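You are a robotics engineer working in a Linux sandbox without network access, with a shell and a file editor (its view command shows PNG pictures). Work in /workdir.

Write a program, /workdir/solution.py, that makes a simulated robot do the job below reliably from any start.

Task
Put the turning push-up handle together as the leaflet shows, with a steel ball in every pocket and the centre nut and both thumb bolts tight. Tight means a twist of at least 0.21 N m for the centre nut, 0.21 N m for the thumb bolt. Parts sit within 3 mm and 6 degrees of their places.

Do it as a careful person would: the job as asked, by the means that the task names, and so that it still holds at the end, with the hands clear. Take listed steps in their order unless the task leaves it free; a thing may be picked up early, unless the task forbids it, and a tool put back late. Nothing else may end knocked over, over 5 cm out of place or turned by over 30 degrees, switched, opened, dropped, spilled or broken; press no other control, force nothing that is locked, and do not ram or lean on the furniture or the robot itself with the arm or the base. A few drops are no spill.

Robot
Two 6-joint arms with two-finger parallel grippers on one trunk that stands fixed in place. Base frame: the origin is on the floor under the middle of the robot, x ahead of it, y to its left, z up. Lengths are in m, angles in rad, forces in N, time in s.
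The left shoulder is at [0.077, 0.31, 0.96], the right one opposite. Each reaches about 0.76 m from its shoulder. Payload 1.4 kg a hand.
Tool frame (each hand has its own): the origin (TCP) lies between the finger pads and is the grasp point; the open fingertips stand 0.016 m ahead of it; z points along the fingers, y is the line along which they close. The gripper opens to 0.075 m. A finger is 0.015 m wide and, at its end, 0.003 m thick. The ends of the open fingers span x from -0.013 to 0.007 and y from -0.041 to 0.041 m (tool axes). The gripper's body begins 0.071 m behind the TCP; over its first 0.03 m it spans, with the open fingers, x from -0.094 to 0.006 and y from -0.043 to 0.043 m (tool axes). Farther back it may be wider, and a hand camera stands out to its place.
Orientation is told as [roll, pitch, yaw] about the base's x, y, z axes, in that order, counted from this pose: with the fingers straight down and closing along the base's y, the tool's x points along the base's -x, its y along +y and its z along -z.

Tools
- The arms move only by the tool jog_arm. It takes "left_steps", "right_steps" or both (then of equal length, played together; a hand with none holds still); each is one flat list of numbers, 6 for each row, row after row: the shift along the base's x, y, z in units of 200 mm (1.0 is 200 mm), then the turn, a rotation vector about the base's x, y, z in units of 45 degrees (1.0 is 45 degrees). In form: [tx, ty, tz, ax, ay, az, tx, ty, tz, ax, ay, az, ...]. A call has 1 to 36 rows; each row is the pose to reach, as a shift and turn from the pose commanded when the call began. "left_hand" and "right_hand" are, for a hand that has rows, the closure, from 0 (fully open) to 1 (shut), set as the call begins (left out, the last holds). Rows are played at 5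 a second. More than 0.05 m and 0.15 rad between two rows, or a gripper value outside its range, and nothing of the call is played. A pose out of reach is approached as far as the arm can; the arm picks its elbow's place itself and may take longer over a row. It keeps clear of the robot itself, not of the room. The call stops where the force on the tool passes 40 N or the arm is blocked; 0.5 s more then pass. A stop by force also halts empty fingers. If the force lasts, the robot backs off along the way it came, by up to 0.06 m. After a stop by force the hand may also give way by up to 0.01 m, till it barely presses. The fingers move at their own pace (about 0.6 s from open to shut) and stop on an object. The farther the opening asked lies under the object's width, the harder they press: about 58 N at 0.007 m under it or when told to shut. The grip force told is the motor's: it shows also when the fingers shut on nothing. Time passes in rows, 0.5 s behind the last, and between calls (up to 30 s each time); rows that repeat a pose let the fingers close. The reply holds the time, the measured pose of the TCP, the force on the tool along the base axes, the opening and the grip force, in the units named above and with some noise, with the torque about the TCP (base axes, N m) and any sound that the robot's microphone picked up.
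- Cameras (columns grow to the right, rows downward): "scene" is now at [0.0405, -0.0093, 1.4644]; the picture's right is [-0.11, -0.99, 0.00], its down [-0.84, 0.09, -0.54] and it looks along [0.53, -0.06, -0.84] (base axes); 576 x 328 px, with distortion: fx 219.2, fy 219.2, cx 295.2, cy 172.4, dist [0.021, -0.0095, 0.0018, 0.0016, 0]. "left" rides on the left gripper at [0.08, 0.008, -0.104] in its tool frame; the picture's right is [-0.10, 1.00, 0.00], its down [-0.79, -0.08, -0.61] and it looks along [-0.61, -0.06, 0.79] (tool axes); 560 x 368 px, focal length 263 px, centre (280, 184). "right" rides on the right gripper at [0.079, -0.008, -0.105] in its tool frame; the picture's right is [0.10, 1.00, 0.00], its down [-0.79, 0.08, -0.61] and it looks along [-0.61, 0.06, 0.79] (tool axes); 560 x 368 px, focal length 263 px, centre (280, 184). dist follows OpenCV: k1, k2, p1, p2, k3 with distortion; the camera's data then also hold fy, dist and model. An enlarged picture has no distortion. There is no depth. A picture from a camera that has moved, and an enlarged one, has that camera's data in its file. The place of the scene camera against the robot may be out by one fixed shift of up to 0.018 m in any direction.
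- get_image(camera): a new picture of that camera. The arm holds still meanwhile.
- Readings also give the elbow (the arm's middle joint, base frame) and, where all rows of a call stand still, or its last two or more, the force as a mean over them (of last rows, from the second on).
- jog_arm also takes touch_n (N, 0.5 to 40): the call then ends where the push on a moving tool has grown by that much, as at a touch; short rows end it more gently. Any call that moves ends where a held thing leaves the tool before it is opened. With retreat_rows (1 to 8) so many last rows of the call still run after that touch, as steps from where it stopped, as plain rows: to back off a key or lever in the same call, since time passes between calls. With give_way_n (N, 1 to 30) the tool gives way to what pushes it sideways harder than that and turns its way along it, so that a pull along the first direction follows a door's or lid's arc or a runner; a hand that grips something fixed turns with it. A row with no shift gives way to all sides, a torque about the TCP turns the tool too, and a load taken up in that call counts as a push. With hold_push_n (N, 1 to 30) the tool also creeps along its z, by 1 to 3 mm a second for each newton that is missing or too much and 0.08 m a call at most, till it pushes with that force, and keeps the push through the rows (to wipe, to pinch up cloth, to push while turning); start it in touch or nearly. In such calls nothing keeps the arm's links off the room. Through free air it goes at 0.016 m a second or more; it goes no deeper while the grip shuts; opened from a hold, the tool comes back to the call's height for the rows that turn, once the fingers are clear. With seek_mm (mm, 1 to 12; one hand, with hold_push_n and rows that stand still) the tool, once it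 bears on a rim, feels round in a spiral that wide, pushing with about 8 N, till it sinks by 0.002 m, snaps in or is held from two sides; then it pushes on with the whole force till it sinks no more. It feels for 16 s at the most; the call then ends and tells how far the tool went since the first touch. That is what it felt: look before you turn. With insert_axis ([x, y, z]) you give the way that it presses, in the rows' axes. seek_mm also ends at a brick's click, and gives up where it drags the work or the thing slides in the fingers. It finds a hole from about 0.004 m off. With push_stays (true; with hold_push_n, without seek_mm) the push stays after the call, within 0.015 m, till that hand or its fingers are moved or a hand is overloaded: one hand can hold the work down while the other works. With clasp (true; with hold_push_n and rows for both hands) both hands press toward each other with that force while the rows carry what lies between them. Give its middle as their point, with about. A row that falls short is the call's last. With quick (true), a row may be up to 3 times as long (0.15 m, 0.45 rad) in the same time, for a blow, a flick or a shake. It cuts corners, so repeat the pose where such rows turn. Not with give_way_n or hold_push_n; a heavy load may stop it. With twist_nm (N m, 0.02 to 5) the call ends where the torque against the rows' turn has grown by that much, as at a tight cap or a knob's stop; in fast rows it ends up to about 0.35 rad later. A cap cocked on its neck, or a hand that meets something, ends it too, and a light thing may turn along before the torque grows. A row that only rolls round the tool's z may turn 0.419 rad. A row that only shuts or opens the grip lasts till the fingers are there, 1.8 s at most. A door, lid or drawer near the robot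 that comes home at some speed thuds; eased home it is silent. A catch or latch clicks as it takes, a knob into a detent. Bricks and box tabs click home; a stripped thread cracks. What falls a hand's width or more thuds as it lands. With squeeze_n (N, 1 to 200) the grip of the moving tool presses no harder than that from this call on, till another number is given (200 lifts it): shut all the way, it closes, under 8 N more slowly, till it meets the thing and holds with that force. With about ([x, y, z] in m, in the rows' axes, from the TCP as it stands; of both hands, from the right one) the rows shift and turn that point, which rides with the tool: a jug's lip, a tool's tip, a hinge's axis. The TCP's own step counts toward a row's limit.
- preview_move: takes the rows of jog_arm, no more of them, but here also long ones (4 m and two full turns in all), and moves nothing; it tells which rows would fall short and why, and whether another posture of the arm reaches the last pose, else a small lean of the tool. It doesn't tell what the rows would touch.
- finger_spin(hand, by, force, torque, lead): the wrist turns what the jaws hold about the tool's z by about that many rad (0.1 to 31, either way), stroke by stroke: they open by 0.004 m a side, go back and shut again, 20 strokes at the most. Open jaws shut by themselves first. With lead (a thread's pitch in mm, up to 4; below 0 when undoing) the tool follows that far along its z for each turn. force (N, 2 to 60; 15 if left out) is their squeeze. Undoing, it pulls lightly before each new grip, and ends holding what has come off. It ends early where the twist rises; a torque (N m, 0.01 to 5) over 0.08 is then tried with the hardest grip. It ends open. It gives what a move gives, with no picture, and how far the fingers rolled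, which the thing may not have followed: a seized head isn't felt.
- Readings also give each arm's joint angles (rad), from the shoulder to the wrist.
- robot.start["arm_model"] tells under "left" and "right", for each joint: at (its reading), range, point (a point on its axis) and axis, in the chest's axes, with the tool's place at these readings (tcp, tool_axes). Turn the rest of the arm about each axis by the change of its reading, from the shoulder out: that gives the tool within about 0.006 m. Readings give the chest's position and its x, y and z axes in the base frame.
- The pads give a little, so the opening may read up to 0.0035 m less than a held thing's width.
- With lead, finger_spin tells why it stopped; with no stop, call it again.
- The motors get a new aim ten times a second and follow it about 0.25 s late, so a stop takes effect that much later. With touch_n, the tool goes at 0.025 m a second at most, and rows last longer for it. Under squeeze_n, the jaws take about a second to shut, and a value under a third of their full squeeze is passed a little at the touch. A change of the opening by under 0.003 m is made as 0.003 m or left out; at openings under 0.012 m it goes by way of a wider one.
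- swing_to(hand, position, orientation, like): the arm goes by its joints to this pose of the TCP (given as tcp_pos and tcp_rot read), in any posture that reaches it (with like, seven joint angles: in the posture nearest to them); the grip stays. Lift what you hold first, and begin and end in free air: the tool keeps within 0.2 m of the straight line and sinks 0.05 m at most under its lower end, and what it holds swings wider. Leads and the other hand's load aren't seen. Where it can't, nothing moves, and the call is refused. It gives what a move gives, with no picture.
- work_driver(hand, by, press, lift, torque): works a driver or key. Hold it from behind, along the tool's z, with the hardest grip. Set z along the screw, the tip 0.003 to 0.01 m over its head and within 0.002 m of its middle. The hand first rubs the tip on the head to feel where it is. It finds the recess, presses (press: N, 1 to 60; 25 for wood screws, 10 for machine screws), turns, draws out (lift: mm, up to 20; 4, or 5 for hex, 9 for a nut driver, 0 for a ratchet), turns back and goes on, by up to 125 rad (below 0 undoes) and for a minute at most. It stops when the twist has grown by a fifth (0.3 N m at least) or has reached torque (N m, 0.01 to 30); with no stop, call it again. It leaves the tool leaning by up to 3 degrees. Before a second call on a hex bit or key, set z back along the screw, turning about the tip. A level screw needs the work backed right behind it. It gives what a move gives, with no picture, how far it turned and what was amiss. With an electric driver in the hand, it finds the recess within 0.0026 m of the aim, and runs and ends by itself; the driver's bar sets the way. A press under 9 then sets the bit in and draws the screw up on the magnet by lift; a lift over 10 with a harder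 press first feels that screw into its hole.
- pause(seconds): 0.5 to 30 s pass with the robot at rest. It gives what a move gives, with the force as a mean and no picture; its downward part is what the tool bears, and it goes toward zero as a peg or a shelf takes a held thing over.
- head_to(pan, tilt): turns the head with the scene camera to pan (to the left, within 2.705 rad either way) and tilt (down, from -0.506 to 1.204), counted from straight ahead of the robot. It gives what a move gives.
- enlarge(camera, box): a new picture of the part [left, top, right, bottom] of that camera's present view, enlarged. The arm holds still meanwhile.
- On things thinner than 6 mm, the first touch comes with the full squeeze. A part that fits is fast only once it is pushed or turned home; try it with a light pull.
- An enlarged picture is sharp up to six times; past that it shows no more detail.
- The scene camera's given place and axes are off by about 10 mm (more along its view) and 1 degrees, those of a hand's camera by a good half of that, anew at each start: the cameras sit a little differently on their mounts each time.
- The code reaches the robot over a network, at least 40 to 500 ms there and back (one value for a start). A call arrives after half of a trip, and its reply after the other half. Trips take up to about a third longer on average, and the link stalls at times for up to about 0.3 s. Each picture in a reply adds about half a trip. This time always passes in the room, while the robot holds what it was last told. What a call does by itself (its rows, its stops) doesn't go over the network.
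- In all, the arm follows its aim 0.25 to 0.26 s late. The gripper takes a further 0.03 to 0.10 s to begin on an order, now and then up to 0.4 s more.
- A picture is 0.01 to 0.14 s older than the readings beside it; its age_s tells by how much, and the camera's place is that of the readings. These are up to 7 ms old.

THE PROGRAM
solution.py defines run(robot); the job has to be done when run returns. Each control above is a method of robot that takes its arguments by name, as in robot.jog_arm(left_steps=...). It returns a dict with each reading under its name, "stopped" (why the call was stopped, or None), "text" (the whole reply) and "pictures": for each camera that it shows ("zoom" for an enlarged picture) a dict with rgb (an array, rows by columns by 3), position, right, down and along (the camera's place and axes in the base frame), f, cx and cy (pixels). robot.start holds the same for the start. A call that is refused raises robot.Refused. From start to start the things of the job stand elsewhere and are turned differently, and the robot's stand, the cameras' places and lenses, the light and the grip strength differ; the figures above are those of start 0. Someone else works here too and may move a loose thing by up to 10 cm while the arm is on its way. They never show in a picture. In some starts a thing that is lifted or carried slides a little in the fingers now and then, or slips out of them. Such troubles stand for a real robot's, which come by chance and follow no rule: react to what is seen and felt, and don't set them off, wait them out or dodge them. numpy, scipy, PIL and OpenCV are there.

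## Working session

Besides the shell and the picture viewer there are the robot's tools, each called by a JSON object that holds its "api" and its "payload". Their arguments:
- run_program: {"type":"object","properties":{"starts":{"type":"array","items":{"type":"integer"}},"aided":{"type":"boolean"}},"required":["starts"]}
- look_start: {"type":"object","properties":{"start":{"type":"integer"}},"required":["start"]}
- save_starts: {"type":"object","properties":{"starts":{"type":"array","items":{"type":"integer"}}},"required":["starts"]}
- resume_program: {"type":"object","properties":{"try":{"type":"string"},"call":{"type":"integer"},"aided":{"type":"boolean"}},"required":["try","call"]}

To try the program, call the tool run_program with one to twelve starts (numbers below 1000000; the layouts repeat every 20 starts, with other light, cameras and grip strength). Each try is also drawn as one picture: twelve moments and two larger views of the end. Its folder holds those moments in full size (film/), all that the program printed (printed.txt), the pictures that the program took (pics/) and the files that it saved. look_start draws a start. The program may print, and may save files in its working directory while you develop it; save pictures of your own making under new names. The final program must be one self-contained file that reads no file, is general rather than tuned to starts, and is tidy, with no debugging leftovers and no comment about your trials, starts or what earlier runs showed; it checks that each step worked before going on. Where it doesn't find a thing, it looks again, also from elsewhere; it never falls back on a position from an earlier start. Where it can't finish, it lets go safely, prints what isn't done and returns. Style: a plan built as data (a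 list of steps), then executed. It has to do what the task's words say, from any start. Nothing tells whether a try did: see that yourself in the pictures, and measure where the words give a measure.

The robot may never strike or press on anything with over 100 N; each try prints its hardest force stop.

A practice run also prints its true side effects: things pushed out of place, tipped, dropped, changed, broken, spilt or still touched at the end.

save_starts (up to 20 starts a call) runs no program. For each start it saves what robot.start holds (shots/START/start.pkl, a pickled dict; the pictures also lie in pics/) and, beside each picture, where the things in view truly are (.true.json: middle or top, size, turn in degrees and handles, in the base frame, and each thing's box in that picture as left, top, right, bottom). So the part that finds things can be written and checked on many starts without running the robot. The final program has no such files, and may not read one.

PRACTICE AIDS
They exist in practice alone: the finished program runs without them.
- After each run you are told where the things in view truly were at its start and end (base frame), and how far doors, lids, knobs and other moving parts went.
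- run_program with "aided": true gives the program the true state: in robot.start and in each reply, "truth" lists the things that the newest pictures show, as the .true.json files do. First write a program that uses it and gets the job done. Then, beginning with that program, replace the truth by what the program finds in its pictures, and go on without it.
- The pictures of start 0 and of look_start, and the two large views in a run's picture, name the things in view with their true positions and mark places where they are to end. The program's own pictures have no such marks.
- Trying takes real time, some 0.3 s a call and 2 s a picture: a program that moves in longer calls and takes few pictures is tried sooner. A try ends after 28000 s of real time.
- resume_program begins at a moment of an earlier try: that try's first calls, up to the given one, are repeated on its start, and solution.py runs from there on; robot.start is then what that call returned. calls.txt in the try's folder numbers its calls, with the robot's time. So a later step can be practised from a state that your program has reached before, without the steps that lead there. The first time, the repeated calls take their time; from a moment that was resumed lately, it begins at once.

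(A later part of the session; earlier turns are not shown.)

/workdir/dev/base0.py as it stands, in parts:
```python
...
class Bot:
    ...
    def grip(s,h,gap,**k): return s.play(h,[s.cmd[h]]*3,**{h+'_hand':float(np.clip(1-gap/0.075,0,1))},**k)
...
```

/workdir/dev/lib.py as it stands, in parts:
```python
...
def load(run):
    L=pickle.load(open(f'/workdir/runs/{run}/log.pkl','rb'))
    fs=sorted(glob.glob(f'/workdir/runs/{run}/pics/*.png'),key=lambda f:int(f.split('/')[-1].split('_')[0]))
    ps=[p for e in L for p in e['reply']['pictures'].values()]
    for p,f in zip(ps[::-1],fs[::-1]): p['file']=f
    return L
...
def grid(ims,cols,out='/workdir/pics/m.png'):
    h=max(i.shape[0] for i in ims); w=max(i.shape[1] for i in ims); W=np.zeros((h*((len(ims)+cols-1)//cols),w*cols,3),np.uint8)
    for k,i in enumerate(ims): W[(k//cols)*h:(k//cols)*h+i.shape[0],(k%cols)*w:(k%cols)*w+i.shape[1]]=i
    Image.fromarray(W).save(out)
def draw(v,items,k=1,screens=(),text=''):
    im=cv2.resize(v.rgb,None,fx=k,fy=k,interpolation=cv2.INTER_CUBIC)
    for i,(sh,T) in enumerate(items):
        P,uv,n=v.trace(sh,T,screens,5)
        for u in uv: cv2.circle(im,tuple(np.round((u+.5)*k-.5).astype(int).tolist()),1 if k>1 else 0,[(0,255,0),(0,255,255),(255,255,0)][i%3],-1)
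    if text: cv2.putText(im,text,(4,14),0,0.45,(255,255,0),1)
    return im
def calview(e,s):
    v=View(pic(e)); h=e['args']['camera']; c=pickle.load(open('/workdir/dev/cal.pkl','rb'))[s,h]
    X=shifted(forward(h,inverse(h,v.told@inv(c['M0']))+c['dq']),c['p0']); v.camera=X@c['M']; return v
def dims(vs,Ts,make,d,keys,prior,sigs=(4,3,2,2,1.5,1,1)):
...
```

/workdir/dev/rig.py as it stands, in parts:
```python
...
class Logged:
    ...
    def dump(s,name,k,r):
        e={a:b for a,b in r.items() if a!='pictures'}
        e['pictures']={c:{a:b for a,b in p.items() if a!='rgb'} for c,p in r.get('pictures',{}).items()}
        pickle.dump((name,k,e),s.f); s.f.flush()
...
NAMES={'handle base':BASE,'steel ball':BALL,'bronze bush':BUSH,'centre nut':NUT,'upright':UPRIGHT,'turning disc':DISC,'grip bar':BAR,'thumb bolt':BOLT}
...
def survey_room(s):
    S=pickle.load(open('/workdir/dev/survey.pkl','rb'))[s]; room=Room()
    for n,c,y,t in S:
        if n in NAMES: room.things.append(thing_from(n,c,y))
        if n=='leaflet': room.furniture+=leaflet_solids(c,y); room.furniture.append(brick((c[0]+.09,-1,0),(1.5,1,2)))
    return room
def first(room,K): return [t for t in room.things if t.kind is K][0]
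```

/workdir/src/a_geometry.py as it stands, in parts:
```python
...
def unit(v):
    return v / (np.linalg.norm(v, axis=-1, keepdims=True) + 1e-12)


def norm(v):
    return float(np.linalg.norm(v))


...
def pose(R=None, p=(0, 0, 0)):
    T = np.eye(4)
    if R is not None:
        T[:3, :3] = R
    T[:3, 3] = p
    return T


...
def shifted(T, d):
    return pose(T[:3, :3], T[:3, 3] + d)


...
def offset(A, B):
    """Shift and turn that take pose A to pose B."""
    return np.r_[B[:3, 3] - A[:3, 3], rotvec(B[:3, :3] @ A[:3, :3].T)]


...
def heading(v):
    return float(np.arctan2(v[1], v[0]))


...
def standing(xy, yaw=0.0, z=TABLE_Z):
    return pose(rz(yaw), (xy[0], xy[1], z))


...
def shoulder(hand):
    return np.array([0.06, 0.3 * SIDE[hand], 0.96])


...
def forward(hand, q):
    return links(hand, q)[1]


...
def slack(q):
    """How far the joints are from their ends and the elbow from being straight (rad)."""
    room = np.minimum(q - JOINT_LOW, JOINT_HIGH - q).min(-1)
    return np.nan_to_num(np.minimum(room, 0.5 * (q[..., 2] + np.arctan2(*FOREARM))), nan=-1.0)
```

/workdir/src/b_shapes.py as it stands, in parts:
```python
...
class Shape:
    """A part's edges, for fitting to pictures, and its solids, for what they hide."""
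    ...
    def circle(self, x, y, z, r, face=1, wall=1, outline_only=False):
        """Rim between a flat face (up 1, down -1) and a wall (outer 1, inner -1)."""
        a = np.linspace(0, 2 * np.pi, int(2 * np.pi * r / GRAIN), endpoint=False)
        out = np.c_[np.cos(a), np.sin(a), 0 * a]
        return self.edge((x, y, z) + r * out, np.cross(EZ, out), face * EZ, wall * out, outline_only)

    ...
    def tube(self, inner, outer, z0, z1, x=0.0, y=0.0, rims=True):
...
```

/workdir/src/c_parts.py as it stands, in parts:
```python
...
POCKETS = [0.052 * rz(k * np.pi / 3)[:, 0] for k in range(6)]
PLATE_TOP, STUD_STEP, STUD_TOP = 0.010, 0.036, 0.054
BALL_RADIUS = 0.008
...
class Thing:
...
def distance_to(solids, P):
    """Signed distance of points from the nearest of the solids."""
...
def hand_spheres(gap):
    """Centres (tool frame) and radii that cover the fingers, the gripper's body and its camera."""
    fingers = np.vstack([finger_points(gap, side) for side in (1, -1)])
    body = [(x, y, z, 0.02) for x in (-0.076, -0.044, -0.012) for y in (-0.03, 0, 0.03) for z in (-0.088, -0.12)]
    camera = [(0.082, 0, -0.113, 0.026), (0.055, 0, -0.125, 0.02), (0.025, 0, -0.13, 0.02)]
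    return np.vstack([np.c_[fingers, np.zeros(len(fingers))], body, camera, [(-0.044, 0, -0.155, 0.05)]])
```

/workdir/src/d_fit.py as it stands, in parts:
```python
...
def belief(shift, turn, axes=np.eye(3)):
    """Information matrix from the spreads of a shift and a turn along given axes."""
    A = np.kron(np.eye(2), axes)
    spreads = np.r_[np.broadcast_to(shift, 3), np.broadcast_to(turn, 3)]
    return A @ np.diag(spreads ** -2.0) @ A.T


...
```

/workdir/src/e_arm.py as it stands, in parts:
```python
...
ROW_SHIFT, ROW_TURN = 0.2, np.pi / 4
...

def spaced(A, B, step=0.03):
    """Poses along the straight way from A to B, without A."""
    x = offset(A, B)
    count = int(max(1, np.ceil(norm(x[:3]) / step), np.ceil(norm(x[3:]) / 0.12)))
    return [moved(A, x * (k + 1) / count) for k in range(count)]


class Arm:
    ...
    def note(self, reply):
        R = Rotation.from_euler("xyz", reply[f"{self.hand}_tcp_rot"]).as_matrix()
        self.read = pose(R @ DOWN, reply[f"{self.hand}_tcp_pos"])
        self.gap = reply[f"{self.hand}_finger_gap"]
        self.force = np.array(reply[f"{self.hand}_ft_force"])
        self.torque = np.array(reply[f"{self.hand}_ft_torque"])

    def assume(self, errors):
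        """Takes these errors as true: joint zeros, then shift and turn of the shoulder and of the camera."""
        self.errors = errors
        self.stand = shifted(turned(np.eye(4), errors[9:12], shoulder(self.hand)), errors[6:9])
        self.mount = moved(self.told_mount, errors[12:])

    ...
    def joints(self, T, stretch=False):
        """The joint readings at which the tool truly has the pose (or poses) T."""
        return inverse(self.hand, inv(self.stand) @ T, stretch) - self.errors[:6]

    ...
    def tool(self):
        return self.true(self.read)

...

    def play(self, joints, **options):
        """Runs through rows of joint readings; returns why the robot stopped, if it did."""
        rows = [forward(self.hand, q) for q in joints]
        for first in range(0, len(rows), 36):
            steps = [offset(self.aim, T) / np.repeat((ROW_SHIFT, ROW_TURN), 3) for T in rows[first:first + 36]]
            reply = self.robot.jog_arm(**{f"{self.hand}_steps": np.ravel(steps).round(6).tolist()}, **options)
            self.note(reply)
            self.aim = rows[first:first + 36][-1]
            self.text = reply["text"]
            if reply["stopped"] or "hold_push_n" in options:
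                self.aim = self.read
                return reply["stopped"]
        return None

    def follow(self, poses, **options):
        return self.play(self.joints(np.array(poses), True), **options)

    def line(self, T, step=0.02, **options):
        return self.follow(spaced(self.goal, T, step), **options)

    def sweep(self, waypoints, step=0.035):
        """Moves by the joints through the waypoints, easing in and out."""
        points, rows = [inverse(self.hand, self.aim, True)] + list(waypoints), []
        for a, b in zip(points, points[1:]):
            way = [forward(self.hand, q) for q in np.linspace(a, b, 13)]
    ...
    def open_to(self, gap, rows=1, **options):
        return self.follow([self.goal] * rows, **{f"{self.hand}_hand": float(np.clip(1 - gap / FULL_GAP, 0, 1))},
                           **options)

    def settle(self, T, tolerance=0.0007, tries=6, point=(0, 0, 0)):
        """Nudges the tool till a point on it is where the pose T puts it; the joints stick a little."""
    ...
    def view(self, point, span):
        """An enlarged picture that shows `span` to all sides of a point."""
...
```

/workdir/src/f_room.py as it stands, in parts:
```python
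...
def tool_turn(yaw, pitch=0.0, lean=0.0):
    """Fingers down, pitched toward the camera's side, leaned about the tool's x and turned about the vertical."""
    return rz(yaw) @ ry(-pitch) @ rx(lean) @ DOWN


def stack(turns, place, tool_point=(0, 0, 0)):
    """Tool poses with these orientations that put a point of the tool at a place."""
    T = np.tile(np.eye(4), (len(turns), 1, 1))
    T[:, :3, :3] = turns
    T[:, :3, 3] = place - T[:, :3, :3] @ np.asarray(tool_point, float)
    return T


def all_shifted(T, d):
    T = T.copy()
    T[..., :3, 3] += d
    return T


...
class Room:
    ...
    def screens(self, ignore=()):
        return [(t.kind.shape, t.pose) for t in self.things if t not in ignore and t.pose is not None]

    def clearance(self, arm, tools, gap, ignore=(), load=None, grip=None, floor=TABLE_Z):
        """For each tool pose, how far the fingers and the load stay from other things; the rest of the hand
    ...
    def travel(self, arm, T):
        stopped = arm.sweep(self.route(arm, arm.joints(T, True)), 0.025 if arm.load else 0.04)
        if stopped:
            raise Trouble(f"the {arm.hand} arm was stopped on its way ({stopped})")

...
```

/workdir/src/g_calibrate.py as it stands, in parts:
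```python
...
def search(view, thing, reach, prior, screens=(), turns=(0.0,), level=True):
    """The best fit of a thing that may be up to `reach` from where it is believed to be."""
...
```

```bash
cd /workdir; cat > src/h_grasp.py <<'E'
# ---------------------------------------------------------------- choosing grasps

@dataclass(eq=False)
class Grasps:
    tools: np.ndarray       # the tool's poses in the part's frame
    width: np.ndarray
    cost: np.ndarray

    def __add__(self, other):
        return Grasps(*(np.concatenate(pair) for pair in zip(vars(self).values(), vars(other).values())))

    def only(self, chosen):
        return Grasps(self.tools[chosen], self.width[chosen], self.cost[chosen])


def pinches(kind, point, width, depth, yaws, pitches, leans=(0,), cost=0.0, frame=np.eye(4), easy=0):
    """Grasps with a point of the part `depth` behind the fingertips; angles in degrees, as for tool_turn."""
    angles = np.array(list(itertools.product(yaws, pitches, leans)), float)
    tools = frame @ stack(np.array([tool_turn(*a) for a in angles * DEG]), point, (0.0005, 0, 0.016 - depth))
    spheres = hand_spheres(width + 0.003)
    P = np.einsum("nij,kj->nki", tools[:, :3, :3], spheres[:, :3]) + tools[:, None, :3, 3]
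    free = (distance_to(kind.solids, P) - spheres[:, 3]).min(1) > -0.0005
    cost = cost + ((angles[:, 1] - easy) ** 2 + angles[:, 2] ** 2) / 30 ** 2
    return Grasps(tools, np.full(len(tools), width), cost).only(free)


def grasps_for(kind):
    round_about, flats, pitches = range(0, 360, 15), range(0, 360, 60), range(-30, 41, 10)
    if kind is BALL:
        return pinches(kind, (0, 0, 0), 0.016, 0.0045, round_about, pitches, (-15, 0, 15))
    if kind is BUSH:
        return pinches(kind, (0, 0, 0.017), 0.02, 0.009, round_about, pitches)
    if kind is NUT:
        return pinches(kind, (0, 0, 0.011), 0.0285, 0.006, flats, pitches)
    if kind is UPRIGHT:
        return pinches(kind, (0, 0, 0.042), 0.022, 0.011, round_about, pitches)
    if kind is DISC:
        return (pinches(kind, (SOCKET_X, 0, 0.019), 0.032, 0.007, round_about, pitches)
                + pinches(kind, (-SOCKET_X, 0, 0.019), 0.032, 0.007, round_about, pitches))
    if kind is BAR:
        return pinches(kind, (0, 0, 0), 0.0325, 0.008, (0, 180), pitches, range(0, 360, 10))
    return pinches(kind, (0, 0, 0.085), 0.029, 0.007, round_about, (55, 60, 65), easy=55)


def retreat(tools):
    """The direction in which a hand comes to a grasp and leaves it."""
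    return unit(EZ - tools[..., :3, 2])


def strain(arm, tools):
    """A cost for postures near the arm's limits; infinite beyond them."""
    q = arm.joints(tools)
    room = slack(q)
    return np.where(room > 0.07, 25 * np.maximum(0.3 - room, 0) ** 2 + 0.05 * q[..., 5] ** 2, np.inf)


def crowding(gaps, least=0.0):
    return np.where(gaps > least, np.maximum(1 - gaps / 0.006, 0) ** 2, np.inf)


def pick_costs(room, arm, thing, grasps, spare):
    """What it costs to take a thing by each of the grasps, with the fingers open by `spare` more than needed."""
    tools = thing.pose @ grasps.tools
    cost = grasps.cost + np.maximum(strain(arm, tools), strain(arm, all_shifted(tools, 0.03 * retreat(tools))))
    cost[tools[:, 2, 2] > -0.3] = np.inf
    for width in np.unique(grasps.width):
        chosen = np.flatnonzero(np.isfinite(cost) & (grasps.width == width))
        if len(chosen):
            T = tools[chosen]
            cost[chosen] += crowding(np.min([room.clearance(arm, all_shifted(T, back * retreat(T)), width + spare,
                                                            [thing], floor=TABLE_Z - 0.001)
                                             for back in (0, 0.012, 0.03)], 0))
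    return cost


def place_costs(room, arm, thing, tools, width, rise):
    """What it costs to put a thing down with the tool at each of the poses, coming from `rise` above."""
    cost = np.maximum(strain(arm, tools), strain(arm, all_shifted(tools, rise * EZ)))
    chosen = np.flatnonzero(np.isfinite(cost))
    if len(chosen):
        cost[chosen] += crowding(np.min([room.clearance(arm, all_shifted(tools[chosen], up * EZ), width + 0.008,
                                                        [thing]) for up in (0, rise / 2)], 0), -0.003)
    return cost


def choose(room, arms, thing, grasps, targets, rise, spare=0.014):
    """The cheapest arm, grasp and target that serve both to take a thing and to put it down, or None."""
    options = []
    for arm in arms:
        costs = pick_costs(room, arm, thing, grasps, spare)
        best = np.inf
        for k in np.argsort(costs)[:60]:
            if costs[k] >= best:
                break
            at_target = place_costs(room, arm, thing, targets @ grasps.tools[k], grasps.width[k], rise)
            if costs[k] + at_target.min() < best:
                best = costs[k] + at_target.min()
                options.append((best, arm, grasps.tools[k], grasps.width[k], targets[at_target.argmin()]))
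    return min(options, key=lambda option: option[0], default=None)


def spun(T, count=24):
    """The poses of a part that may sit turned any way about its axis."""
    return np.array([T @ pose(rz(2 * np.pi * k / count)) for k in range(count)])
E
cat >> dev/rig.py <<'E'
def restore(robot,folder,name='state.pkl'):
    st=pickle.load(open(f'/workdir/runs/{folder}/{name}','rb')); arms={}
    for h in SIDE:
        a=Arm.__new__(Arm); a.robot=robot; a.hand=h; a.load=a.grip=None; a.told_mount=st[h][2]; a.aim=st[h][1]; a.f=263.1; a.frame=np.array([560,368]); a.assume(st[h][0]); arms[h]=a
    r=robot.pause(seconds=0.5)
    for a in arms.values(): a.note(r)
    return arms,st
def keep(arms,room,name='state.pkl',**more):
    pickle.dump({**{h:(a.errors,a.aim,a.told_mount) for h,a in arms.items()},'things':[(t.kind.name,t.pose,t.seat) for t in room.things],**more},open(name,'wb'))
def rethings(room,st):
    K={k.name:k for k in (BASE,BALL,BUSH,NUT,UPRIGHT,DISC,BAR,BOLT,TRAY,REST,BLOCK)}
    room.things=[Thing(K[n],T,s) for n,T,s in st['things']]
def mm(x): return (np.array(x)*1000).round(1)
def truth_of(robot,thing):
    c=[t for t in robot.truth if NAMES.get(t['name']) is thing.kind]
    t=min(c,key=lambda t:norm(np.array(t['centre'])-thing.middle),default=None)
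    return t and (t['centre'],t['yaw'],t['tilt'])
def flat(T): return belief([.004,.004,.002],[.003,.003,.1])
def xpick(room,arm,thing,G,width,spare=.014,squeeze=None):
    T=thing.pose@G; arm.open_to(width+spare); room.travel(arm,shifted(T,.045*retreat(T)))
    for back,reach in ((.045,.012),(0.015,.004)):
        if back<.04: arm.line(shifted(T,back*retreat(T))); 
        v=arm.view(thing.middle,thing.kind.radius+reach+.003)
        f=search(v,thing,reach,flat(T),room.screens([thing])); print(' look',thing.kind.name,round(f.quality,2),mm(offset(thing.pose,f.pose)),truth_of(arm.robot,thing),f.pose[:3,3])
        if f.quality>.3: thing.pose=f.pose if thing.kind.fold else pose(thing.pose[:3,:3],f.pose[:3,3])
        T=thing.pose@G
    arm.line(T,.006); ok=arm.settle(T,.001,4); print(' at grasp',ok,mm(offset(T,arm.tool)))
    arm.open_to(0,3,**({'squeeze_n':squeeze} if squeeze else {})); print(' gap',arm.gap,arm.text[-200:] if 0 else '')
    g=inv(arm.tool)@thing.pose; arm.load,arm.grip=thing,g
    arm.line(shifted(arm.goal,.04*retreat(T)),.01)
def xheld(arm,prior=None):
    t=arm.load; t.pose=arm.held; v=arm.view(t.middle,t.kind.radius+.006)
    f=search(v,t,.004,belief([.002,.002,.002],[.03,.03,.03]) if prior is None else prior,level=False)
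    g=inv(v.tool)@f.pose; print(' held',round(f.quality,2),mm(offset(arm.grip,g)),'gap',arm.gap)
    if f.quality>.3: arm.grip=g
def xtarget(room,arm,t,span=None):
    if arm.load: arm.load.pose=arm.held
    v=arm.view(t.middle,span or t.kind.radius)
    f=search(v,t,.004,belief(.003,[.005,.005,.02]),room.screens([t])); print(' target',t.kind.name,round(f.quality,2),f.count,mm(offset(t.pose,f.pose)))
    if f.quality>.3: t.pose=pose(rz(heading(f.pose[:3,0])),f.pose[:3,3])
E
cat > solution.py <<'E'
exec(open('/workdir/dev/rig.py').read())
def run(robot):
    robot=Logged(robot); room=survey_room(10); base=first(room,BASE)
    arms,st=restore(robot,'008_start10')
    park=lambda a: room.travel(a,pose(DOWN,(.25,.40*SIDE[a.hand],1.0)))
    room.things.append(Thing(TRAY,standing((.382,.152),90*DEG))) if 0 else 0
    last=None
    for k,ball in enumerate([t for t in room.things if t.kind is BALL]):
        seat=lambda: shifted(base.pose,base.pose[:3,:3]@POCKETS[k]+(PLATE_TOP+.008+.0025)*EZ)
        t=time.process_time(); c,arm,G,w,tg=choose(room,arms.values(),ball,grasps_for(BALL),spun(seat()),.03); print('ball',k,arm.hand,round(c,2),'tilt',round(np.degrees(np.arccos(-G[2,2]))),time.process_time()-t)
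        if last not in (None,arm): park(last)
        last=arm
        xpick(room,arm,ball,G,w,squeeze=15)
        R=tg[:3,:3]; T=lambda up: pose(R@G[:3,:3],seat()[:3,3]+up*EZ-R@G[:3,:3]@arm.grip[:3,3])
        room.travel(arm,T(.03)); xheld(arm); xtarget(room,arm,base)
        arm.line(T(0),.008); print(' settle',arm.settle(T(0),.001,4),mm(offset(T(0),arm.tool)))
        arm.open_to(.024,3); arm.load=None; ball.pose=shifted(seat(),-.0025*EZ); arm.line(shifted(arm.goal,.04*retreat(arm.goal)))
        v=arm.view(ball.middle,.016); f=search(v,ball,.003,flat(0),room.screens([ball])); print(' check',round(f.quality,2),mm(offset(ball.pose,f.pose)),truth_of(robot,ball),ball.middle)
    park(last); keep(arms,room)
E
```

```text
(no output)
```

{"api": "resume_program", "payload": {"try": "008_start10", "call": 40, "aided": true}}

```text
start 10: the program ran to its end; ended at 256 s after 114 calls; force stops 0; side effects: none; picture: runs/009_start10/film.png
truly, at the start (base frame, m): handle base middle [0.48, -0.025, 0.767], turned -90.0 degrees; steel ball middle [0.29, 0.172, 0.748], turned 173.0 degrees; steel ball middle [0.336, 0.04, 0.748], turned 17.0 degrees; steel ball middle [0.391, 0.312, 0.748], turned 170.0 degrees; steel ball middle [0.477, 0.204, 0.748], turned -116.0 degrees; steel ball middle [0.346, 0.172, 0.756], turned -14.0 degrees; steel ball middle [0.305, -0.012, 0.748], turned 50.0 degrees; bronze bush middle [0.494, 0.101, 0.753], turned -49.0 degrees; turning disc middle [0.377, -0.262, 0.753], turned 4.0 degrees; grip bar middle [0.653, -0.262, 0.756], turned 82.0 degrees; upright middle [0.344, 0.285, 0.77], turned -175.0 degrees; upright middle [0.48, 0.252, 0.77], turned 96.0 degrees; centre nut middle [0.332, -0.107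, 0.748], turned 3.0 degrees; thumb bolt middle [0.607, -0.155, 0.749], turned 20.0 degrees; thumb bolt middle [0.552, -0.341, 0.749], turned -86.0 degrees; leaflet middle [0.654, 0.115, 0.882], turned -90.0 degrees
truly, at the end (base frame, m): handle base middle [0.48, -0.025, 0.767], turned -90.0 degrees; steel ball middle [0.479, -0.077, 0.76], turned -163.0 degrees; steel ball middle [0.524, 0.001, 0.76], turned 9.0 degrees; steel ball middle [0.435, 0.002, 0.76], turned 91.0 degrees; steel ball middle [0.435, -0.051, 0.76], turned -59.0 degrees; steel ball middle [0.479, 0.027, 0.76], turned 48.0 degrees; steel ball middle [0.525, -0.051, 0.76], turned 134.0 degrees; bronze bush middle [0.494, 0.101, 0.753], turned -49.0 degrees; turning disc middle [0.377, -0.262, 0.753], turned 4.0 degrees; grip bar middle [0.653, -0.262, 0.756], turned 82.0 degrees; upright middle [0.344, 0.285, 0.77], turned -175.0 degrees; upright middle [0.48, 0.252, 0.77], turned 96.0 degrees; centre nut middle [0.332, -0.107, 0.748], turned 3.0 degrees; thumb bolt middle [0.607, -0.155, 0.749], turned 20.0 degrees; thumb bolt middle [0.552, -0.341, 0.749], turned -86.0 degrees; pencil middle [0.37, 0.7, 0.964], turned -100.0 degrees
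.5 -0.2  0.7  0.6  0.4  0.1] gap 0.0148
 target base 0.84 504 [ 1.9 -1.6  0.6 -0.4 -1.3 -2.1]
 settle True [ 0.2  0.1  1.6  1.6  0.1 -4.3]
 check 0.8 [ 1.1 -0.7  3.2  0.  -0.  -0. ] ([0.525, -0.051, 0.76], 134.0, 0) [ 0.5267 -0.0537  0.758 ]
ball 2 right 1.62 tilt 20 0.4764762149999999
 look ball 0.84 [-3.4 -1.6  0.3 -0.  -0.  -0. ] ([0.336, 0.04, 0.748], 17.0, 0) [0.3326 0.0384 0.7483]
 look ball 0.87 [-0.3 -0.4 -0.1 -0.  -0.  -0. ] ([0.336, 0.04, 0.748], 17.0, 0) [0.3323 0.038  0.7482]
 at grasp True [0.2 0.6 0.4 3.5 0.4 1.7]
 gap 0.0148 
 held 0.85 [-1.  -0.6  0.9 -0.4 -0.8  0.1] gap 0.0148
 target base 0.86 323 [-0.7  1.6 -0.3  0.8 -0.8  1.3]
 settle False [  0.5   0.8   2.    7.4 -16.    1.6]
 check 0.68 [-3.1  1.5  1.5 -0.  -0.  -0. ] ([0.524, 0.001, 0.76], 9.0, 36) [ 0.5263 -0.0001  0.7577]
ball 3 left 0.65 tilt 0 0.64116588
 look ball 0.81 [-4.8  1.3  0.8 -0.  -0.  -0. ] ([0.346, 0.172, 0.756], -14.0, 0) [0.3412 0.1733 0.7568]
 look ball 0.85 [-0.2  0.1 -0.4  0.  -0.  -0. ] ([0.346, 0.172, 0.756], -14.0, 0) [0.341  0.1734 0.7564]
 at grasp True [-0.1  0.1  0.5 -4.8 -2.9  9.2]
 gap 0.0148 
 held 0.85 [ 0.4  0.3  1.1  0.7 -0.1 -1.1] gap 0.0148
 target base 0.89 496 [-3.1  2.2 -0.4  0.7  0.8 11.7]
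 settle True [ 0.5 -0.6  0.8 -3.9 -7.9 -5.5]
 check 0.9 [-2.2 -0.6  2.8 -0.  -0.  -0. ] ([0.479, 0.027, 0.76], 48.0, 30) [0.4776 0.0283 0.7573]
ball 4 left 0.65 tilt 0 0.32562668799999983
 look ball 0.77 [-6.5  3.5  1.3 -0.  -0.  -0. ] ([0.391, 0.312, 0.748], 170.0, 0) [0.3845 0.3155 0.7493]
 look ball 0.85 [-0.1  0.2  0.2 -0.   0.  -0. ] ([0.391, 0.312, 0.748], 170.0, 0) [0.3844 0.3156 0.7495]
 at grasp True [ 0.   0.4 -1.3  3.  -5.3  5.5]
 gap 0.0148 
 held 0.95 [ 0.5 -0.2  0.8  0.8 -0.6 -0.6] gap 0.0148
 target base 0.91 518 [ 0.6 -1.4  0.   0.8  1.8  2.7]
 settle True [ 0.2 -0.4  1.9 -8.7 -2.8  0.8]
 check 0.73 [0.2 1.5 1.  0.  0.  0. ] ([0.435, 0.002, 0.76], 91.0, 33) [0.4333 0.0005 0.7574]
ball 5 left 0.75 tilt 0 0.29641145900000065
 look ball 0.84 [-4.3  4.2  1.2 -0.  -0.   0. ] ([0.477, 0.204, 0.748], -116.0, 0) [0.4727 0.2082 0.7492]
 look ball 0.81 [ 0.4  1.1 -0.2  0.  -0.   0. ] ([0.477, 0.204, 0.748], -116.0, 0) [0.4731 0.2093 0.749 ]
 at grasp True [ 0.2 -0.7  0.9  0.3 -6.8  0.7]
 gap 0.0148 
 held 0.94 [ 0.5 -0.3  1.3 -0.1 -1.1 -2.1] gap 0.0148
 target base 0.93 475 [-0.2  0.8 -0.2  0.5  3.3 -2.6]
 settle True [ 0.2 -0.4  0.7 -4.5 -1.9  1.4]
 check 0.85 [-0.5  0.9  2.   0.   0.  -0. ] ([0.435, -0.051, 0.76], -59.0, 7) [ 0.4335 -0.0505  0.7572]
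```

```bash
cd /workdir; cat >> dev/rig.py <<'E'
def say(arm,label,ref=None):
    print('  ',label,'tool',mm(offset(ref,arm.tool)) if ref is not None else arm.tool[:3,3],'F',arm.force,'T',arm.torque,'gap',arm.gap,'|',' '.join(l for l in arm.text.split('\n') if not l.startswith(('left_','right_','chest','head pan','clock')))[:400])
E
cat > solution.py <<'E'
exec(open('/workdir/dev/rig.py').read())
def run(robot):
    robot=Logged(robot); room=survey_room(10)
    arms,st=restore(robot,'009_start10'); rethings(room,st); base=first(room,BASE)
    park=lambda a: room.travel(a,pose(DOWN,(.25,.40*SIDE[a.hand],1.0)))
    t=first(room,BUSH); seat=lambda: shifted(base.pose,PLATE_TOP*EZ)
    c,arm,G,w,tg=choose(room,arms.values(),t,grasps_for(BUSH),spun(seat()),.06); print(arm.hand,round(c,2),'tilt',round(np.degrees(np.arccos(-G[2,2]))))
    xpick(room,arm,t,G,w,squeeze=200)
    def T(up,d=(0,0,0)): return pose(tg[:3,:3],seat()[:3,3]+up*EZ+d)@inv(arm.grip)
    room.travel(arm,T(.055)); xheld(arm); xtarget(room,arm,base)
    for mode,d in (('plain',(0,0,0)),('plain',(.001,0,0)),('plain',(0,.002,0)),('plain',(-.002,0,0)),('seek',(.002,0,0)),('seek',(0,-.002,0)),('push',(.0015,0,0)),('plain',(0,0,0))):
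        print(mode,d)
        arm.line(T(.047),.01); arm.settle(T(.047),.001); arm.line(T(.031,d),.008); xheld(arm); xtarget(room,arm,base); print(arm.settle(T(.031,d),.0005)); say(arm,'before',T(0))
        if mode=='plain': arm.line(shifted(arm.goal,-.034*EZ),.004,touch_n=6)
        elif mode=='push': arm.follow([arm.goal]*25,hold_push_n=6)
        else: arm.follow([arm.goal]*3,hold_push_n=8,seek_mm=3,insert_axis=[0,0,-1])
        say(arm,'after',T(0)); xheld(arm); print(truth_of(robot,t),truth_of(robot,base))
    arm.open_to(.035,3); arm.load=None; t.pose=seat(); arm.line(shifted(arm.goal,.06*EZ))
    park(arm); keep(arms,room)
E
```

```text
(no output)
```

{"api": "resume_program", "payload": {"try": "009_start10", "call": 154, "aided": true}}

```text
start 10: the program ran to its end; ended at 437 s after 135 calls; force stops 0; side effects: none; picture: runs/010_start10/film.png
truly, at the start (base frame, m): handle base middle [0.48, -0.025, 0.767], turned -90.0 degrees; steel ball middle [0.29, 0.172, 0.748], turned 173.0 degrees; steel ball middle [0.336, 0.04, 0.748], turned 17.0 degrees; steel ball middle [0.391, 0.312, 0.748], turned 170.0 degrees; steel ball middle [0.477, 0.204, 0.748], turned -116.0 degrees; steel ball middle [0.346, 0.172, 0.756], turned -14.0 degrees; steel ball middle [0.305, -0.012, 0.748], turned 50.0 degrees; bronze bush middle [0.494, 0.101, 0.753], turned -49.0 degrees; turning disc middle [0.377, -0.262, 0.753], turned 4.0 degrees; grip bar middle [0.653, -0.262, 0.756], turned 82.0 degrees; upright middle [0.344, 0.285, 0.77], turned -175.0 degrees; upright middle [0.48, 0.252, 0.77], turned 96.0 degrees; centre nut middle [0.332, -0.107, 0.748], turned 3.0 degrees; thumb bolt middle [0.607, -0.155, 0.749], turned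 20.0 degrees; thumb bolt middle [0.552, -0.341, 0.749], turned -86.0 degrees; leaflet middle [0.654, 0.115, 0.882], turned -90.0 degrees
truly, at the end (base frame, m): handle base middle [0.472, -0.021, 0.767], turned -90.0 degrees; steel ball middle [0.472, -0.073, 0.76], turned -164.0 degrees; steel ball middle [0.517, 0.005, 0.76], turned -2.0 degrees; steel ball middle [0.428, 0.006, 0.76], turned 96.0 degrees; steel ball middle [0.428, -0.047, 0.76], turned -59.0 degrees; steel ball middle [0.472, 0.03, 0.76], turned 34.0 degrees; steel ball middle [0.517, -0.047, 0.76], turned 134.0 degrees; bronze bush middle [0.472, -0.021, 0.765], turned 96.0 degrees; turning disc middle [0.377, -0.262, 0.753], turned 4.0 degrees; grip bar middle [0.653, -0.262, 0.756], turned 82.0 degrees; upright middle [0.344, 0.285, 0.77], turned -175.0 degrees; upright middle [0.48, 0.252, 0.77], turned 96.0 degrees; centre nut middle [0.332, -0.107, 0.748], turned 3.0 degrees; thumb bolt middle [0.607, -0.155, 0.749], turned 20.0 degrees; thumb bolt middle [0.552, -0.341, 0.749], turned -86.0 degrees; pencil middle [0.37, 0.7, 0.964], turned -100.0 degrees
ol's z of: [0.698, -0.175]
   after tool [  0.9  -3.1   0.  -27.3  17.3 -11.4] F [ 1.1 -0.1  0.6] T [-0.01  0.08 -0.03] gap 0.0187 | left joints allow a turn about the tool's z of: [0.873, -0.175] the left tool went since the first touch: [-0.0022, -0.0014, -0.0251] stopped in row 3 (left hand): it sank and bears again, or is held from two sides; the commanded pose is now the measured one
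 held 0.76 [ -0.6  -0.   -0.6  -0.1 -37.5  -2. ] gap 0.0187
([0.479, -0.025, 0.766], 120.0, 1) ([0.48, -0.025, 0.767], -90.0, 0)
seek (0, -0.002, 0)
 held 0.82 [ 0.2  0.  -0.4  0.5 -4.8 -0.5] gap 0.0187
 target base 0.9 407 [-0.5 -0.8 -0.1 -1.3 -0.9  1.1]
True
   before tool [ 0.2 -1.8 30.7 12.2  1.   2.1] F [ 5.9 -3.5 -0.9] T [-0.01  0.04  0.  ] gap 0.0187 | left joints allow a turn about the tool's z of: [0.873, -0.175]
   after tool [ -0.3  -3.4  -1.9 -33.4 -32.5 -12.5] F [-2.1  2.7  8.9] T [0.21 0.11 0.05] gap 0.0187 | left joints allow a turn about the tool's z of: [1.571, -0.175] the left tool went since the first touch: [0.0, -0.0003, 0.0002]
 held 0.73 [-0.4  0.   0.2 -4.  -9.7 -1.6] gap 0.0187
([0.479, -0.026, 0.765], 120.0, 2) ([0.48, -0.025, 0.767], -90.0, 0)
push (0.0015, 0, 0)
 held 0.7 [ 0.  -0.  -0.1  0.9 -1.4  0.6] gap 0.0187
 target base 0.86 401 [-5.9  3.7  0.2  0.5  1.5  2.1]
False
   before tool [ 2.1  0.2 32.6 41.3 26.9 13.7] F [ 6.2 -3.9 -0.7] T [0.01 0.09 0.01] gap 0.0187 | left joints allow a turn about the tool's z of: [0.698, -0.175]
   after tool [ 0.1 -3.  -0.4 46.2 32.1 14.1] F [-1.8  3.3  3.6] T [-0.07 -0.09  0.  ] gap 0.0187 | left joints allow a turn about the tool's z of: [0.873, -0.175]
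 held 0.81 [ 0.  -0.  -0.1  2.1 -1.4 -0.4] gap 0.0187
([0.473, -0.021, 0.766], 122.0, 3) ([0.473, -0.021, 0.767], -90.0, 0)
plain (0, 0, 0)
 held 0.82 [-0.1  0.   0.2 -0.3 -2.6 -2.1] gap 0.0187
 target base 0.88 391 [-1.4 -0.7 -0.3 -1.1  0.4 -1.7]
False
   before tool [ 0.1  0.9 32.2 17.9 -6.6  2.6] F [-8.4  3.7  0.5] T [ 0.03 -0.08  0.01] gap 0.0187 | left joints allow a turn about the tool's z of: [1.047, -0.175]
   after tool [ 0.2 -0.4 30.7 15.2 -8.8  1.4] F [-0.1  0.2 -0.8] T [ 0.03 -0.02  0.01] gap 0.0187 | left joints allow a turn about the tool's z of: [1.222, -0.175] stopped in row 3 (left hand): the force on the tool changed by as much as was asked; the commanded pose now lies on the row's line, as far along as the tool got
 held 0.87 [-0.1 -0.   0.1  0.2  0.4 -1.8] gap 0.0187
([0.471, -0.021, 0.795], 121.0, 1) ([0.472, -0.021, 0.767], -90.0, 0)
```

```bash
cd /workdir; tail -3 runs/009_start10/calls.txt | cut -c1-200; cat runs/010_start10/printed.txt
```

```text
152 250.0 s jog_arm
153 250.2 s enlarge
154 256.4 s jog_arm
left 0.38 tilt 10
 look bush 0.88 [-3.5  2.  -2.2 -0.6  0.3  0.1] ([0.494, 0.101, 0.753], -49.0, 0) [0.4905 0.103  0.7378]
 look bush 0.9 [ 1.2  0.5 -0.5 -1.6 -0.4  0.1] ([0.494, 0.101, 0.753], -49.0, 0) [0.4917 0.1035 0.7373]
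 at grasp True [-0.3  0.8  0.  -2.3  4.3  6.2]
 gap 0.0187 
 held 0.92 [ 2.6  0.3  0.1  7.6 -1.8  1.7] gap 0.0187
 target base 0.87 445 [ 0.8  1.2 -0.1 -1.   0.3  2. ]
plain (0, 0, 0)
 held 0.86 [ 0.   0.  -0.   0.4  1.  -1.4] gap 0.0187
 target base 0.9 413 [ 0.1  0.1  0.1 -0.6  1.  -0.8]
True
   before tool [-0.  -0.2 31.   5.8 -5.3  0.6] F [-2.9  2.1 -0.1] T [ 0.    0.01 -0.01] gap 0.0187 | left joints allow a turn about the tool's z of: [0.698, -0.175]
   after tool [-0.2 -0.6 28.2  7.6 -2.9  1. ] F [ 0.9 -0.3 -0.6] T [-0.03  0.02 -0.03] gap 0.0187 | left joints allow a turn about the tool's z of: [0.698, -0.175] stopped in row 2 (left hand): the force on the tool changed by as much as was asked; the commanded pose now lies on the row's line, as far along as the tool got
 held 0.85 [ 0.1  0.  -0.1  0.1 -1.4 -1.8] gap 0.0187
([0.479, -0.024, 0.793], 121.0, 0) ([0.48, -0.025, 0.767], -90.0, 0)
plain (0.001, 0, 0)
 held 0.88 [ 0.1  0.  -0.1  0.   0.3 -0.2] gap 0.0187
 target base 0.87 425 [-0.2  0.2 -0.  -1.2 -0.3  0.9]
True
   before tool [ 1.3  0.3 32.  -3.3  6.1  5.3] F [-2.1  0.9 -0.2] T [ 0.01 -0.01 -0.01] gap 0.0187 | left joints allow a turn about the tool's z of: [0.698, -0.175]
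   after tool [ 0.4  0.2 30.4 -1.4  5.6  3.3] F [-1.4  0.8 -0.7] T [-0.04 -0.03 -0.01] gap 0.0187 | left joints allow a turn about the tool's z of: [0.698, -0.175] stopped in row 2 (left hand): the force on the tool changed by as much as was asked; the commanded pose now lies on the row's line, as far along as the tool got
 held 0.89 [-0.  -0.   0.  -0.4 -0.  -0.4] gap 0.0187
([0.479, -0.022, 0.795], 121.0, 1) ([0.48, -0.025, 0.767], -90.0, 0)
plain (0, 0.002, 0)
 held 0.89 [ 0.  -0.   0.1 -0.3  1.6  0.6] gap 0.0187
 target base 0.87 412 [-0.2 -0.2  0.3 -0.9  0.1 -1.9]
False
   before tool [-0.3  1.8 29.7 -7.5 -2.   2.1] F [-0.9 -0.2 -1.8] T [-0.02 -0.03  0.04] gap 0.0187 | left joints allow a turn about the tool's z of: [0.873, -0.175]
   after tool [  0.    1.5  28.  -10.6  -5.    1. ] F [ 1.5 -2.2 -0.4] T [0.05 0.03 0.02] gap 0.0187 | left joints allow a turn about the tool's z of: [0.873, -0.175] stopped in row 2 (left hand): the force on the tool changed by as much as was asked; the commanded pose now lies on the row's line, as far along as the tool got
 held 0.88 [-0.  -0.  -0.1  0.4 -1.7 -0.1] gap 0.0187
([0.478, -0.022, 0.793], 121.0, 1) ([0.48, -0.025, 0.767], -90.0, 0)
plain (-0.002, 0, 0)
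 held 0.89 [ 0.   0.  -0.1  0.8 -0.8 -1.2] gap 0.0187
 target base 0.88 410 [-0.7 -0.9 -0.7 -0.7 -0.5 -2. ]
False
   before tool [-1.9 -0.  31.6 -7.2 -2.9 -1.4] F [ 3.  -1.6 -2.1] T [-0.02  0.02 -0.03] gap 0.0187 | left joints allow a turn about the tool's z of: [0.873, -0.175]
   after tool [-1.6  0.8 27.9 -8.1 -5.7  0.3] F [-5.6  2.1 -0.8] T [-0.1  -0.02 -0.06] gap 0.0187 | left joints allow a turn about the tool's z of: [0.873, -0.175] stopped in row 3 (left hand): the force on the tool changed by as much as was asked; the commanded pose now lies on the row's line, as far along as the tool got
 held 0.88 [-0.1  0.   0.2 -0.9  2.3 -0.6] gap 0.0187
([0.477, -0.023, 0.794], 121.0, 1) ([0.48, -0.025, 0.767], -90.0, 0)
seek (0.002, 0, 0)
 held 0.88 [ 0.2  0.  -0.2  0.6 -1.5 -0.4] gap 0.0187
 target base 0.88 410 [-0.1  1.1  0.5 -0.6  0.4  0.5]
False
   before tool [ 1.6  1.5 30.6 11.3 15.2  2.5] F [-9.   5.3 -0.1] T [-0.03 -0.03  0.03] gap 0.0187 | left joints allow a turn about the tool's z of: [0.698, -0.175]
   after tool [  0.9  -3.1   0.  -27.3  17.3 -11.4] F [ 1.1 -0.1  0.6] T [-0.01  0.08 -0.03] gap 0.0187 | left joints allow a turn about the tool's z of: [0.873, -0.175] the left tool went since the first touch: [-0.0022, -0.0014, -0.0251] stopped in row 3 (left hand): it sank and bears again, or is held from two sides; the commanded pose is now the measured one
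 held 0.76 [ -0.6  -0.   -0.6  -0.1 -37.5  -2. ] gap 0.0187
([0.479, -0.025, 0.766], 120.0, 1) ([0.48, -0.025, 0.767], -90.0, 0)
seek (0, -0.002, 0)
 held 0.82 [ 0.2  0.  -0.4  0.5 -4.8 -0.5] gap 0.0187
 target base 0.9 407 [-0.5 -0.8 -0.1 -1.3 -0.9  1.1]
True
   before tool [ 0.2 -1.8 30.7 12.2  1.   2.1] F [ 5.9 -3.5 -0.9] T [-0.01  0.04  0.  ] gap 0.0187 | left joints allow a turn about the tool's z of: [0.873, -0.175]
   after tool [ -0.3  -3.4  -1.9 -33.4 -32.5 -12.5] F [-2.1  2.7  8.9] T [0.21 0.11 0.05] gap 0.0187 | left joints allow a turn about the tool's z of: [1.571, -0.175] the left tool went since the first touch: [0.0, -0.0003, 0.0002]
 held 0.73 [-0.4  0.   0.2 -4.  -9.7 -1.6] gap 0.0187
([0.479, -0.026, 0.765], 120.0, 2) ([0.48, -0.025, 0.767], -90.0, 0)
push (0.0015, 0, 0)
 held 0.7 [ 0.  -0.  -0.1  0.9 -1.4  0.6] gap 0.0187
 target base 0.86 401 [-5.9  3.7  0.2  0.5  1.5  2.1]
False
   before tool [ 2.1  0.2 32.6 41.3 26.9 13.7] F [ 6.2 -3.9 -0.7] T [0.01 0.09 0.01] gap 0.0187 | left joints allow a turn about the tool's z of: [0.698, -0.175]
   after tool [ 0.1 -3.  -0.4 46.2 32.1 14.1] F [-1.8  3.3  3.6] T [-0.07 -0.09  0.  ] gap 0.0187 | left joints allow a turn about the tool's z of: [0.873, -0.175]
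 held 0.81 [ 0.  -0.  -0.1  2.1 -1.4 -0.4] gap 0.0187
([0.473, -0.021, 0.766], 122.0, 3) ([0.473, -0.021, 0.767], -90.0, 0)
plain (0, 0, 0)
 held 0.82 [-0.1  0.   0.2 -0.3 -2.6 -2.1] gap 0.0187
 target base 0.88 391 [-1.4 -0.7 -0.3 -1.1  0.4 -1.7]
False
   before tool [ 0.1  0.9 32.2 17.9 -6.6  2.6] F [-8.4  3.7  0.5] T [ 0.03 -0.08  0.01] gap 0.0187 | left joints allow a turn about the tool's z of: [1.047, -0.175]
   after tool [ 0.2 -0.4 30.7 15.2 -8.8  1.4] F [-0.1  0.2 -0.8] T [ 0.03 -0.02  0.01] gap 0.0187 | left joints allow a turn about the tool's z of: [1.222, -0.175] stopped in row 3 (left hand): the force on the tool changed by as much as was asked; the commanded pose now lies on the row's line, as far along as the tool got
 held 0.87 [-0.1 -0.   0.1  0.2  0.4 -1.8] gap 0.0187
([0.471, -0.021, 0.795], 121.0, 1) ([0.472, -0.021, 0.767], -90.0, 0)
```

```bash
cd /workdir; python3 - <<'E'
s=open('src/e_arm.py').read()
a=s.index('    def play('); b=s.index('    def follow')
s=s[:a]+'''    def play(self, joints, **options):
        """Runs through rows of joint readings; returns why the robot stopped, if it did."""
        poses = [forward(self.hand, q) for q in joints]
        for first in range(0, len(poses), 36):
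            rows = poses[first:first + 36]
            steps = [offset(self.aim, T) / np.repeat((ROW_SHIFT, ROW_TURN), 3) for T in rows]
            reply = self.robot.jog_arm(**{f"{self.hand}_steps": np.ravel(steps).round(6).tolist()}, **options)
            self.note(reply)
            self.text = reply["text"]
            if "is now the measured one" in reply["text"]:
                self.aim = self.read
            elif reply["stopped"]:
                way = [T for A, B in zip([self.aim] + rows, rows) for T in [A] + spaced(A, B, 0.0005, 0.005)]
                self.aim = min(way, key=lambda T: norm(offset(T, self.read) * (1, 1, 1, 0.1, 0.1, 0.1)))
            elif "hold_push_n" in options:
                axis = np.array(options.get("insert_axis", self.read[:3, 2]))
                self.aim = shifted(rows[-1], axis * (axis @ (self.read - rows[-1])[:3, 3] + 0.002))
            else:
                self.aim = rows[-1]
            if reply["stopped"]:
                return reply["stopped"]
        return None

'''+s[b:]
s=s.replace("def spaced(A, B, step=0.03):","def spaced(A, B, step=0.03, turn=0.12):").replace("np.ceil(norm(x[3:]) / 0.12)","np.ceil(norm(x[3:]) / turn)")
open('src/e_arm.py','w').write(s)
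s=open('src/c_parts.py').read()
s=s.replace("0.010, 0.036, 0.054","0.012, 0.038, 0.054")
open('src/c_parts.py','w').write(s)
E
cat > dev/t17.py <<'E'
from lib import *
S=pickle.load(open('survey.pkl','rb'))
def mk(d):
    shape = Shape().tube(0, d['R'], 0, d['h'], rims=False).circle(0, 0, d['h'], d['R']).circle(0, 0, d['z0'], d['R'], -1)
    for a in POCKETS:
        x,y,_=a/.052*d['pr']
        shape.tube(d['ri'], d['ro'], d['p0'], d['p1'], x, y)
    shape.tube(0, d['sr'], d['p0'], d['s1'], rims=False).circle(0, 0, d['s1'], d['sr'])
    shape.tube(0, d['tr'], d['s1'], d['t1'], rims=False).circle(0,0,d['t1'],d['tt'])
    return shape
d=dict(R=.0797,h=.0106,z0=.002,pr=.052,ri=.0085,ro=.0123,p0=.012,p1=.0165,sr=.0059,s1=.038,tr=.004,t1=.056,tt=.003)
vs=[];Ts=[]
for s in (0,10):
    c,yaw=[(c,float(y)) for n,c,y,t in S[s] if n=='handle base'][0]
    for e in [e for e in load(f'004_start{s}') if e['name']=='enlarge' and e['args']['camera']!='scene'][::4]:
        v=calview(e,s); f=fit([v],mk(d),standing(c,yaw*DEG,.738),belief(.01,.05),spreads=WIDE); vs.append(v); Ts.append(f.pose)
d,Ts=dims(vs,Ts,mk,d,[k for k in d if k not in('p0','pr')],belief(.01,.05),(4,3,2,2,1.5,1,1))
print([round(fit([v],mk(d),T,belief(.01,.1),spreads=(1,)).quality,2) for v,T in zip(vs,Ts)], np.mean([T[2,3] for T in Ts]))
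grid([draw(vs[i],[(mk(d),Ts[i])],1.5) for i in (1,8,17,25)],2)
E
cd dev; python3 t17.py; cd ..
cat > solution.py <<'E'
exec(open('/workdir/dev/rig.py').read())
def run(robot):
    robot=Logged(robot); room=survey_room(10)
    arms,st=restore(robot,'008_start10'); arm=arms['right']
    for X in (pose(tool_turn(.6,0),[0.44,-0.05,0.85]),pose(tool_turn(.6,.4),[0.52,-0.0,0.85])):
        room.travel(arm,X); rad=unit((X[:3,3]-shoulder('right'))*(1,1,0)); tan=np.cross(EZ,rad); B=np.array([rad,tan,EZ])
        for name,up,n in (('vertical 8mm 1 row',.008*EZ,1),('vertical 8mm 4 rows',.008*EZ,4),('diag',.008*EZ+.003*tan-.003*rad,2),('diag20',.02*EZ+.004*tan-.004*rad,3)):
            c=np.zeros(3); E=[]
            for k in range(8):
                arm.follow([shifted(X,c+up)]*2+[shifted(X,c+up*(1-(i+1)/n)) for i in range(n)]+[shifted(X,c)])
                e=arm.tool[:3,3]-X[:3,3]; E.append(B@e); c-=0.7*e
            print(name,'c',mm(B@c)); print(mm(E).T)
E
```

```text
{'R': 79.67, 'h': 11.06, 'z0': 2.29, 'ri': 8.52, 'ro': 12.31, 'p1': 16.63, 'sr': 5.86, 's1': 38.29, 'tr': 3.99, 't1': 54.22, 'tt': 2.97}
[0.9, 0.93, 0.94, 0.9, 0.87, 0.87, 0.89, 0.93, 0.85, 0.91, 0.93, 0.89, 0.94, 0.91, 0.89, 0.92, 0.92, 0.95, 0.94, 0.95, 0.92, 0.93, 0.89, 0.89, 0.91, 0.89, 0.86, 0.9, 0.91, 0.89] 0.7378657602529874
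```

{"api": "resume_program", "payload": {"try": "008_start10", "call": 40, "aided": true}}

```text
start 10: the program ran to its end; ended at 207 s after 67 calls; force stops 0; side effects: none; picture: runs/011_start10/film.png
truly, at the start (base frame, m): handle base middle [0.48, -0.025, 0.767], turned -90.0 degrees; steel ball middle [0.29, 0.172, 0.748], turned 173.0 degrees; steel ball middle [0.336, 0.04, 0.748], turned 17.0 degrees; steel ball middle [0.391, 0.312, 0.748], turned 170.0 degrees; steel ball middle [0.477, 0.204, 0.748], turned -116.0 degrees; steel ball middle [0.346, 0.172, 0.756], turned -14.0 degrees; steel ball middle [0.305, -0.012, 0.748], turned 50.0 degrees; bronze bush middle [0.494, 0.101, 0.753], turned -49.0 degrees; turning disc middle [0.377, -0.262, 0.753], turned 4.0 degrees; grip bar middle [0.653, -0.262, 0.756], turned 82.0 degrees; upright middle [0.344, 0.285, 0.77], turned -175.0 degrees; upright middle [0.48, 0.252, 0.77], turned 96.0 degrees; centre nut middle [0.332, -0.107, 0.748], turned 3.0 degrees; thumb bolt middle [0.607, -0.155, 0.749], turned 20.0 degrees; thumb bolt middle [0.552, -0.341, 0.749], turned -86.0 degrees; leaflet middle [0.654, 0.115, 0.882], turned -90.0 degrees
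truly, at the end (base frame, m): handle base middle [0.48, -0.025, 0.767], turned -90.0 degrees; steel ball middle [0.29, 0.172, 0.748], turned 173.0 degrees; steel ball middle [0.336, 0.04, 0.748], turned 17.0 degrees; steel ball middle [0.391, 0.312, 0.748], turned 170.0 degrees; steel ball middle [0.477, 0.204, 0.748], turned -116.0 degrees; steel ball middle [0.346, 0.172, 0.756], turned -14.0 degrees; steel ball middle [0.305, -0.012, 0.748], turned 50.0 degrees; bronze bush middle [0.494, 0.101, 0.753], turned -49.0 degrees; turning disc middle [0.377, -0.262, 0.753], turned 4.0 degrees; grip bar middle [0.653, -0.262, 0.756], turned 82.0 degrees; upright middle [0.344, 0.285, 0.77], turned -175.0 degrees; upright middle [0.48, 0.252, 0.77], turned 96.0 degrees; centre nut middle [0.332, -0.107, 0.748], turned 3.0 degrees; thumb bolt middle [0.607, -0.155, 0.749], turned 20.0 degrees; thumb bolt middle [0.552, -0.341, 0.749], turned -86.0 degrees; leaflet middle [0.654, 0.115, 0.882], turned -90.0 degrees
vertical 8mm 1 row c [ 1.  1. -0.]
[[ 1.3 -0.1 -0.7 -0.3  1.1 -3.3  2.7 -2.1]
 [-0.4 -0.2 -0.1  0.   0.  -0.6 -0.2  0.1]
 [ 3.6 -0.7 -1.2  1.2  1.9 -5.   4.7 -4.6]]
vertical 8mm 4 rows c [-0.4  0.7 -1.6]
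[[-0.2  0.3 -1.7  0.3  0.7 -0.1  0.1  1.3]
 [-0.  -0.4  0.2  0.4 -0.3 -0.4 -0.1 -0.3]
 [ 1.3  0.2 -3.5  3.1  0.8 -1.1 -0.2  1.6]]
diag c [ 0.6 -0.1 -3.2]
[[-0.2 -0.2 -1.   1.  -0.5  1.7 -1.5 -0.1]
 [-0.2 -0.1  0.3  1.1 -0.4  1.1 -0.9 -0.7]
 [ 1.9  1.4  0.2  1.1 -1.2  1.4 -0.5  0.4]]
diag20 c [-0.3  0.  -4. ]
[[ 0.6  0.   0.2 -0.6  1.2  0.4 -1.  -0.3]
 [ 0.3  0.  -0.3 -0.3 -0.4 -0.  -0.4  1.2]
 [ 3.8  1.7  2.   0.1 -1.5 -0.  -1.8  1.5]]
vertical 8mm 1 row c [-1.4 -0.6 -1.1]
[[-0.1  0.6 -0.6  2.3 -1.7 -0.   1.   0.5]
 [ 0.2  0.2  0.1  0.2  0.4  0.4 -0.3 -0.2]
 [-2.4  0.7 -1.4  4.7 -5.3  2.9  2.3  0.1]]
vertical 8mm 4 rows c [ 0.4  0.6 -0.8]
[[-0.1 -0.7 -0.1  0.7  0.  -1.7  1.6 -0.3]
 [-0.2 -0.1  0.1 -0.3 -0.3  0.2  0.1 -0.3]
 [ 0.1 -0.1  0.9  1.7 -1.8 -3.   4.5 -1.1]]
diag c [ 0.4 -0.3 -2.1]
[[-0.6  2.  -1.  -0.1 -0.1 -1.   1.1 -1. ]
 [-0.3 -0.4  0.5  0.2 -0.2  0.3 -0.   0.3]
 [ 2.6  3.  -0.  -0.5 -0.6 -0.9  1.2 -1.7]]
diag20 c [-0.4 -0.6 -4.4]
[[ 1.  -1.1  0.4 -0.2 -0.2  1.   0.7 -0.9]
 [-0.4 -0.4  1.6  0.1 -0.7 -0.1  0.7  0.2]
 [ 5.1  2.  -1.6  0.2 -0.1  1.1  0.2 -0.7]]
```

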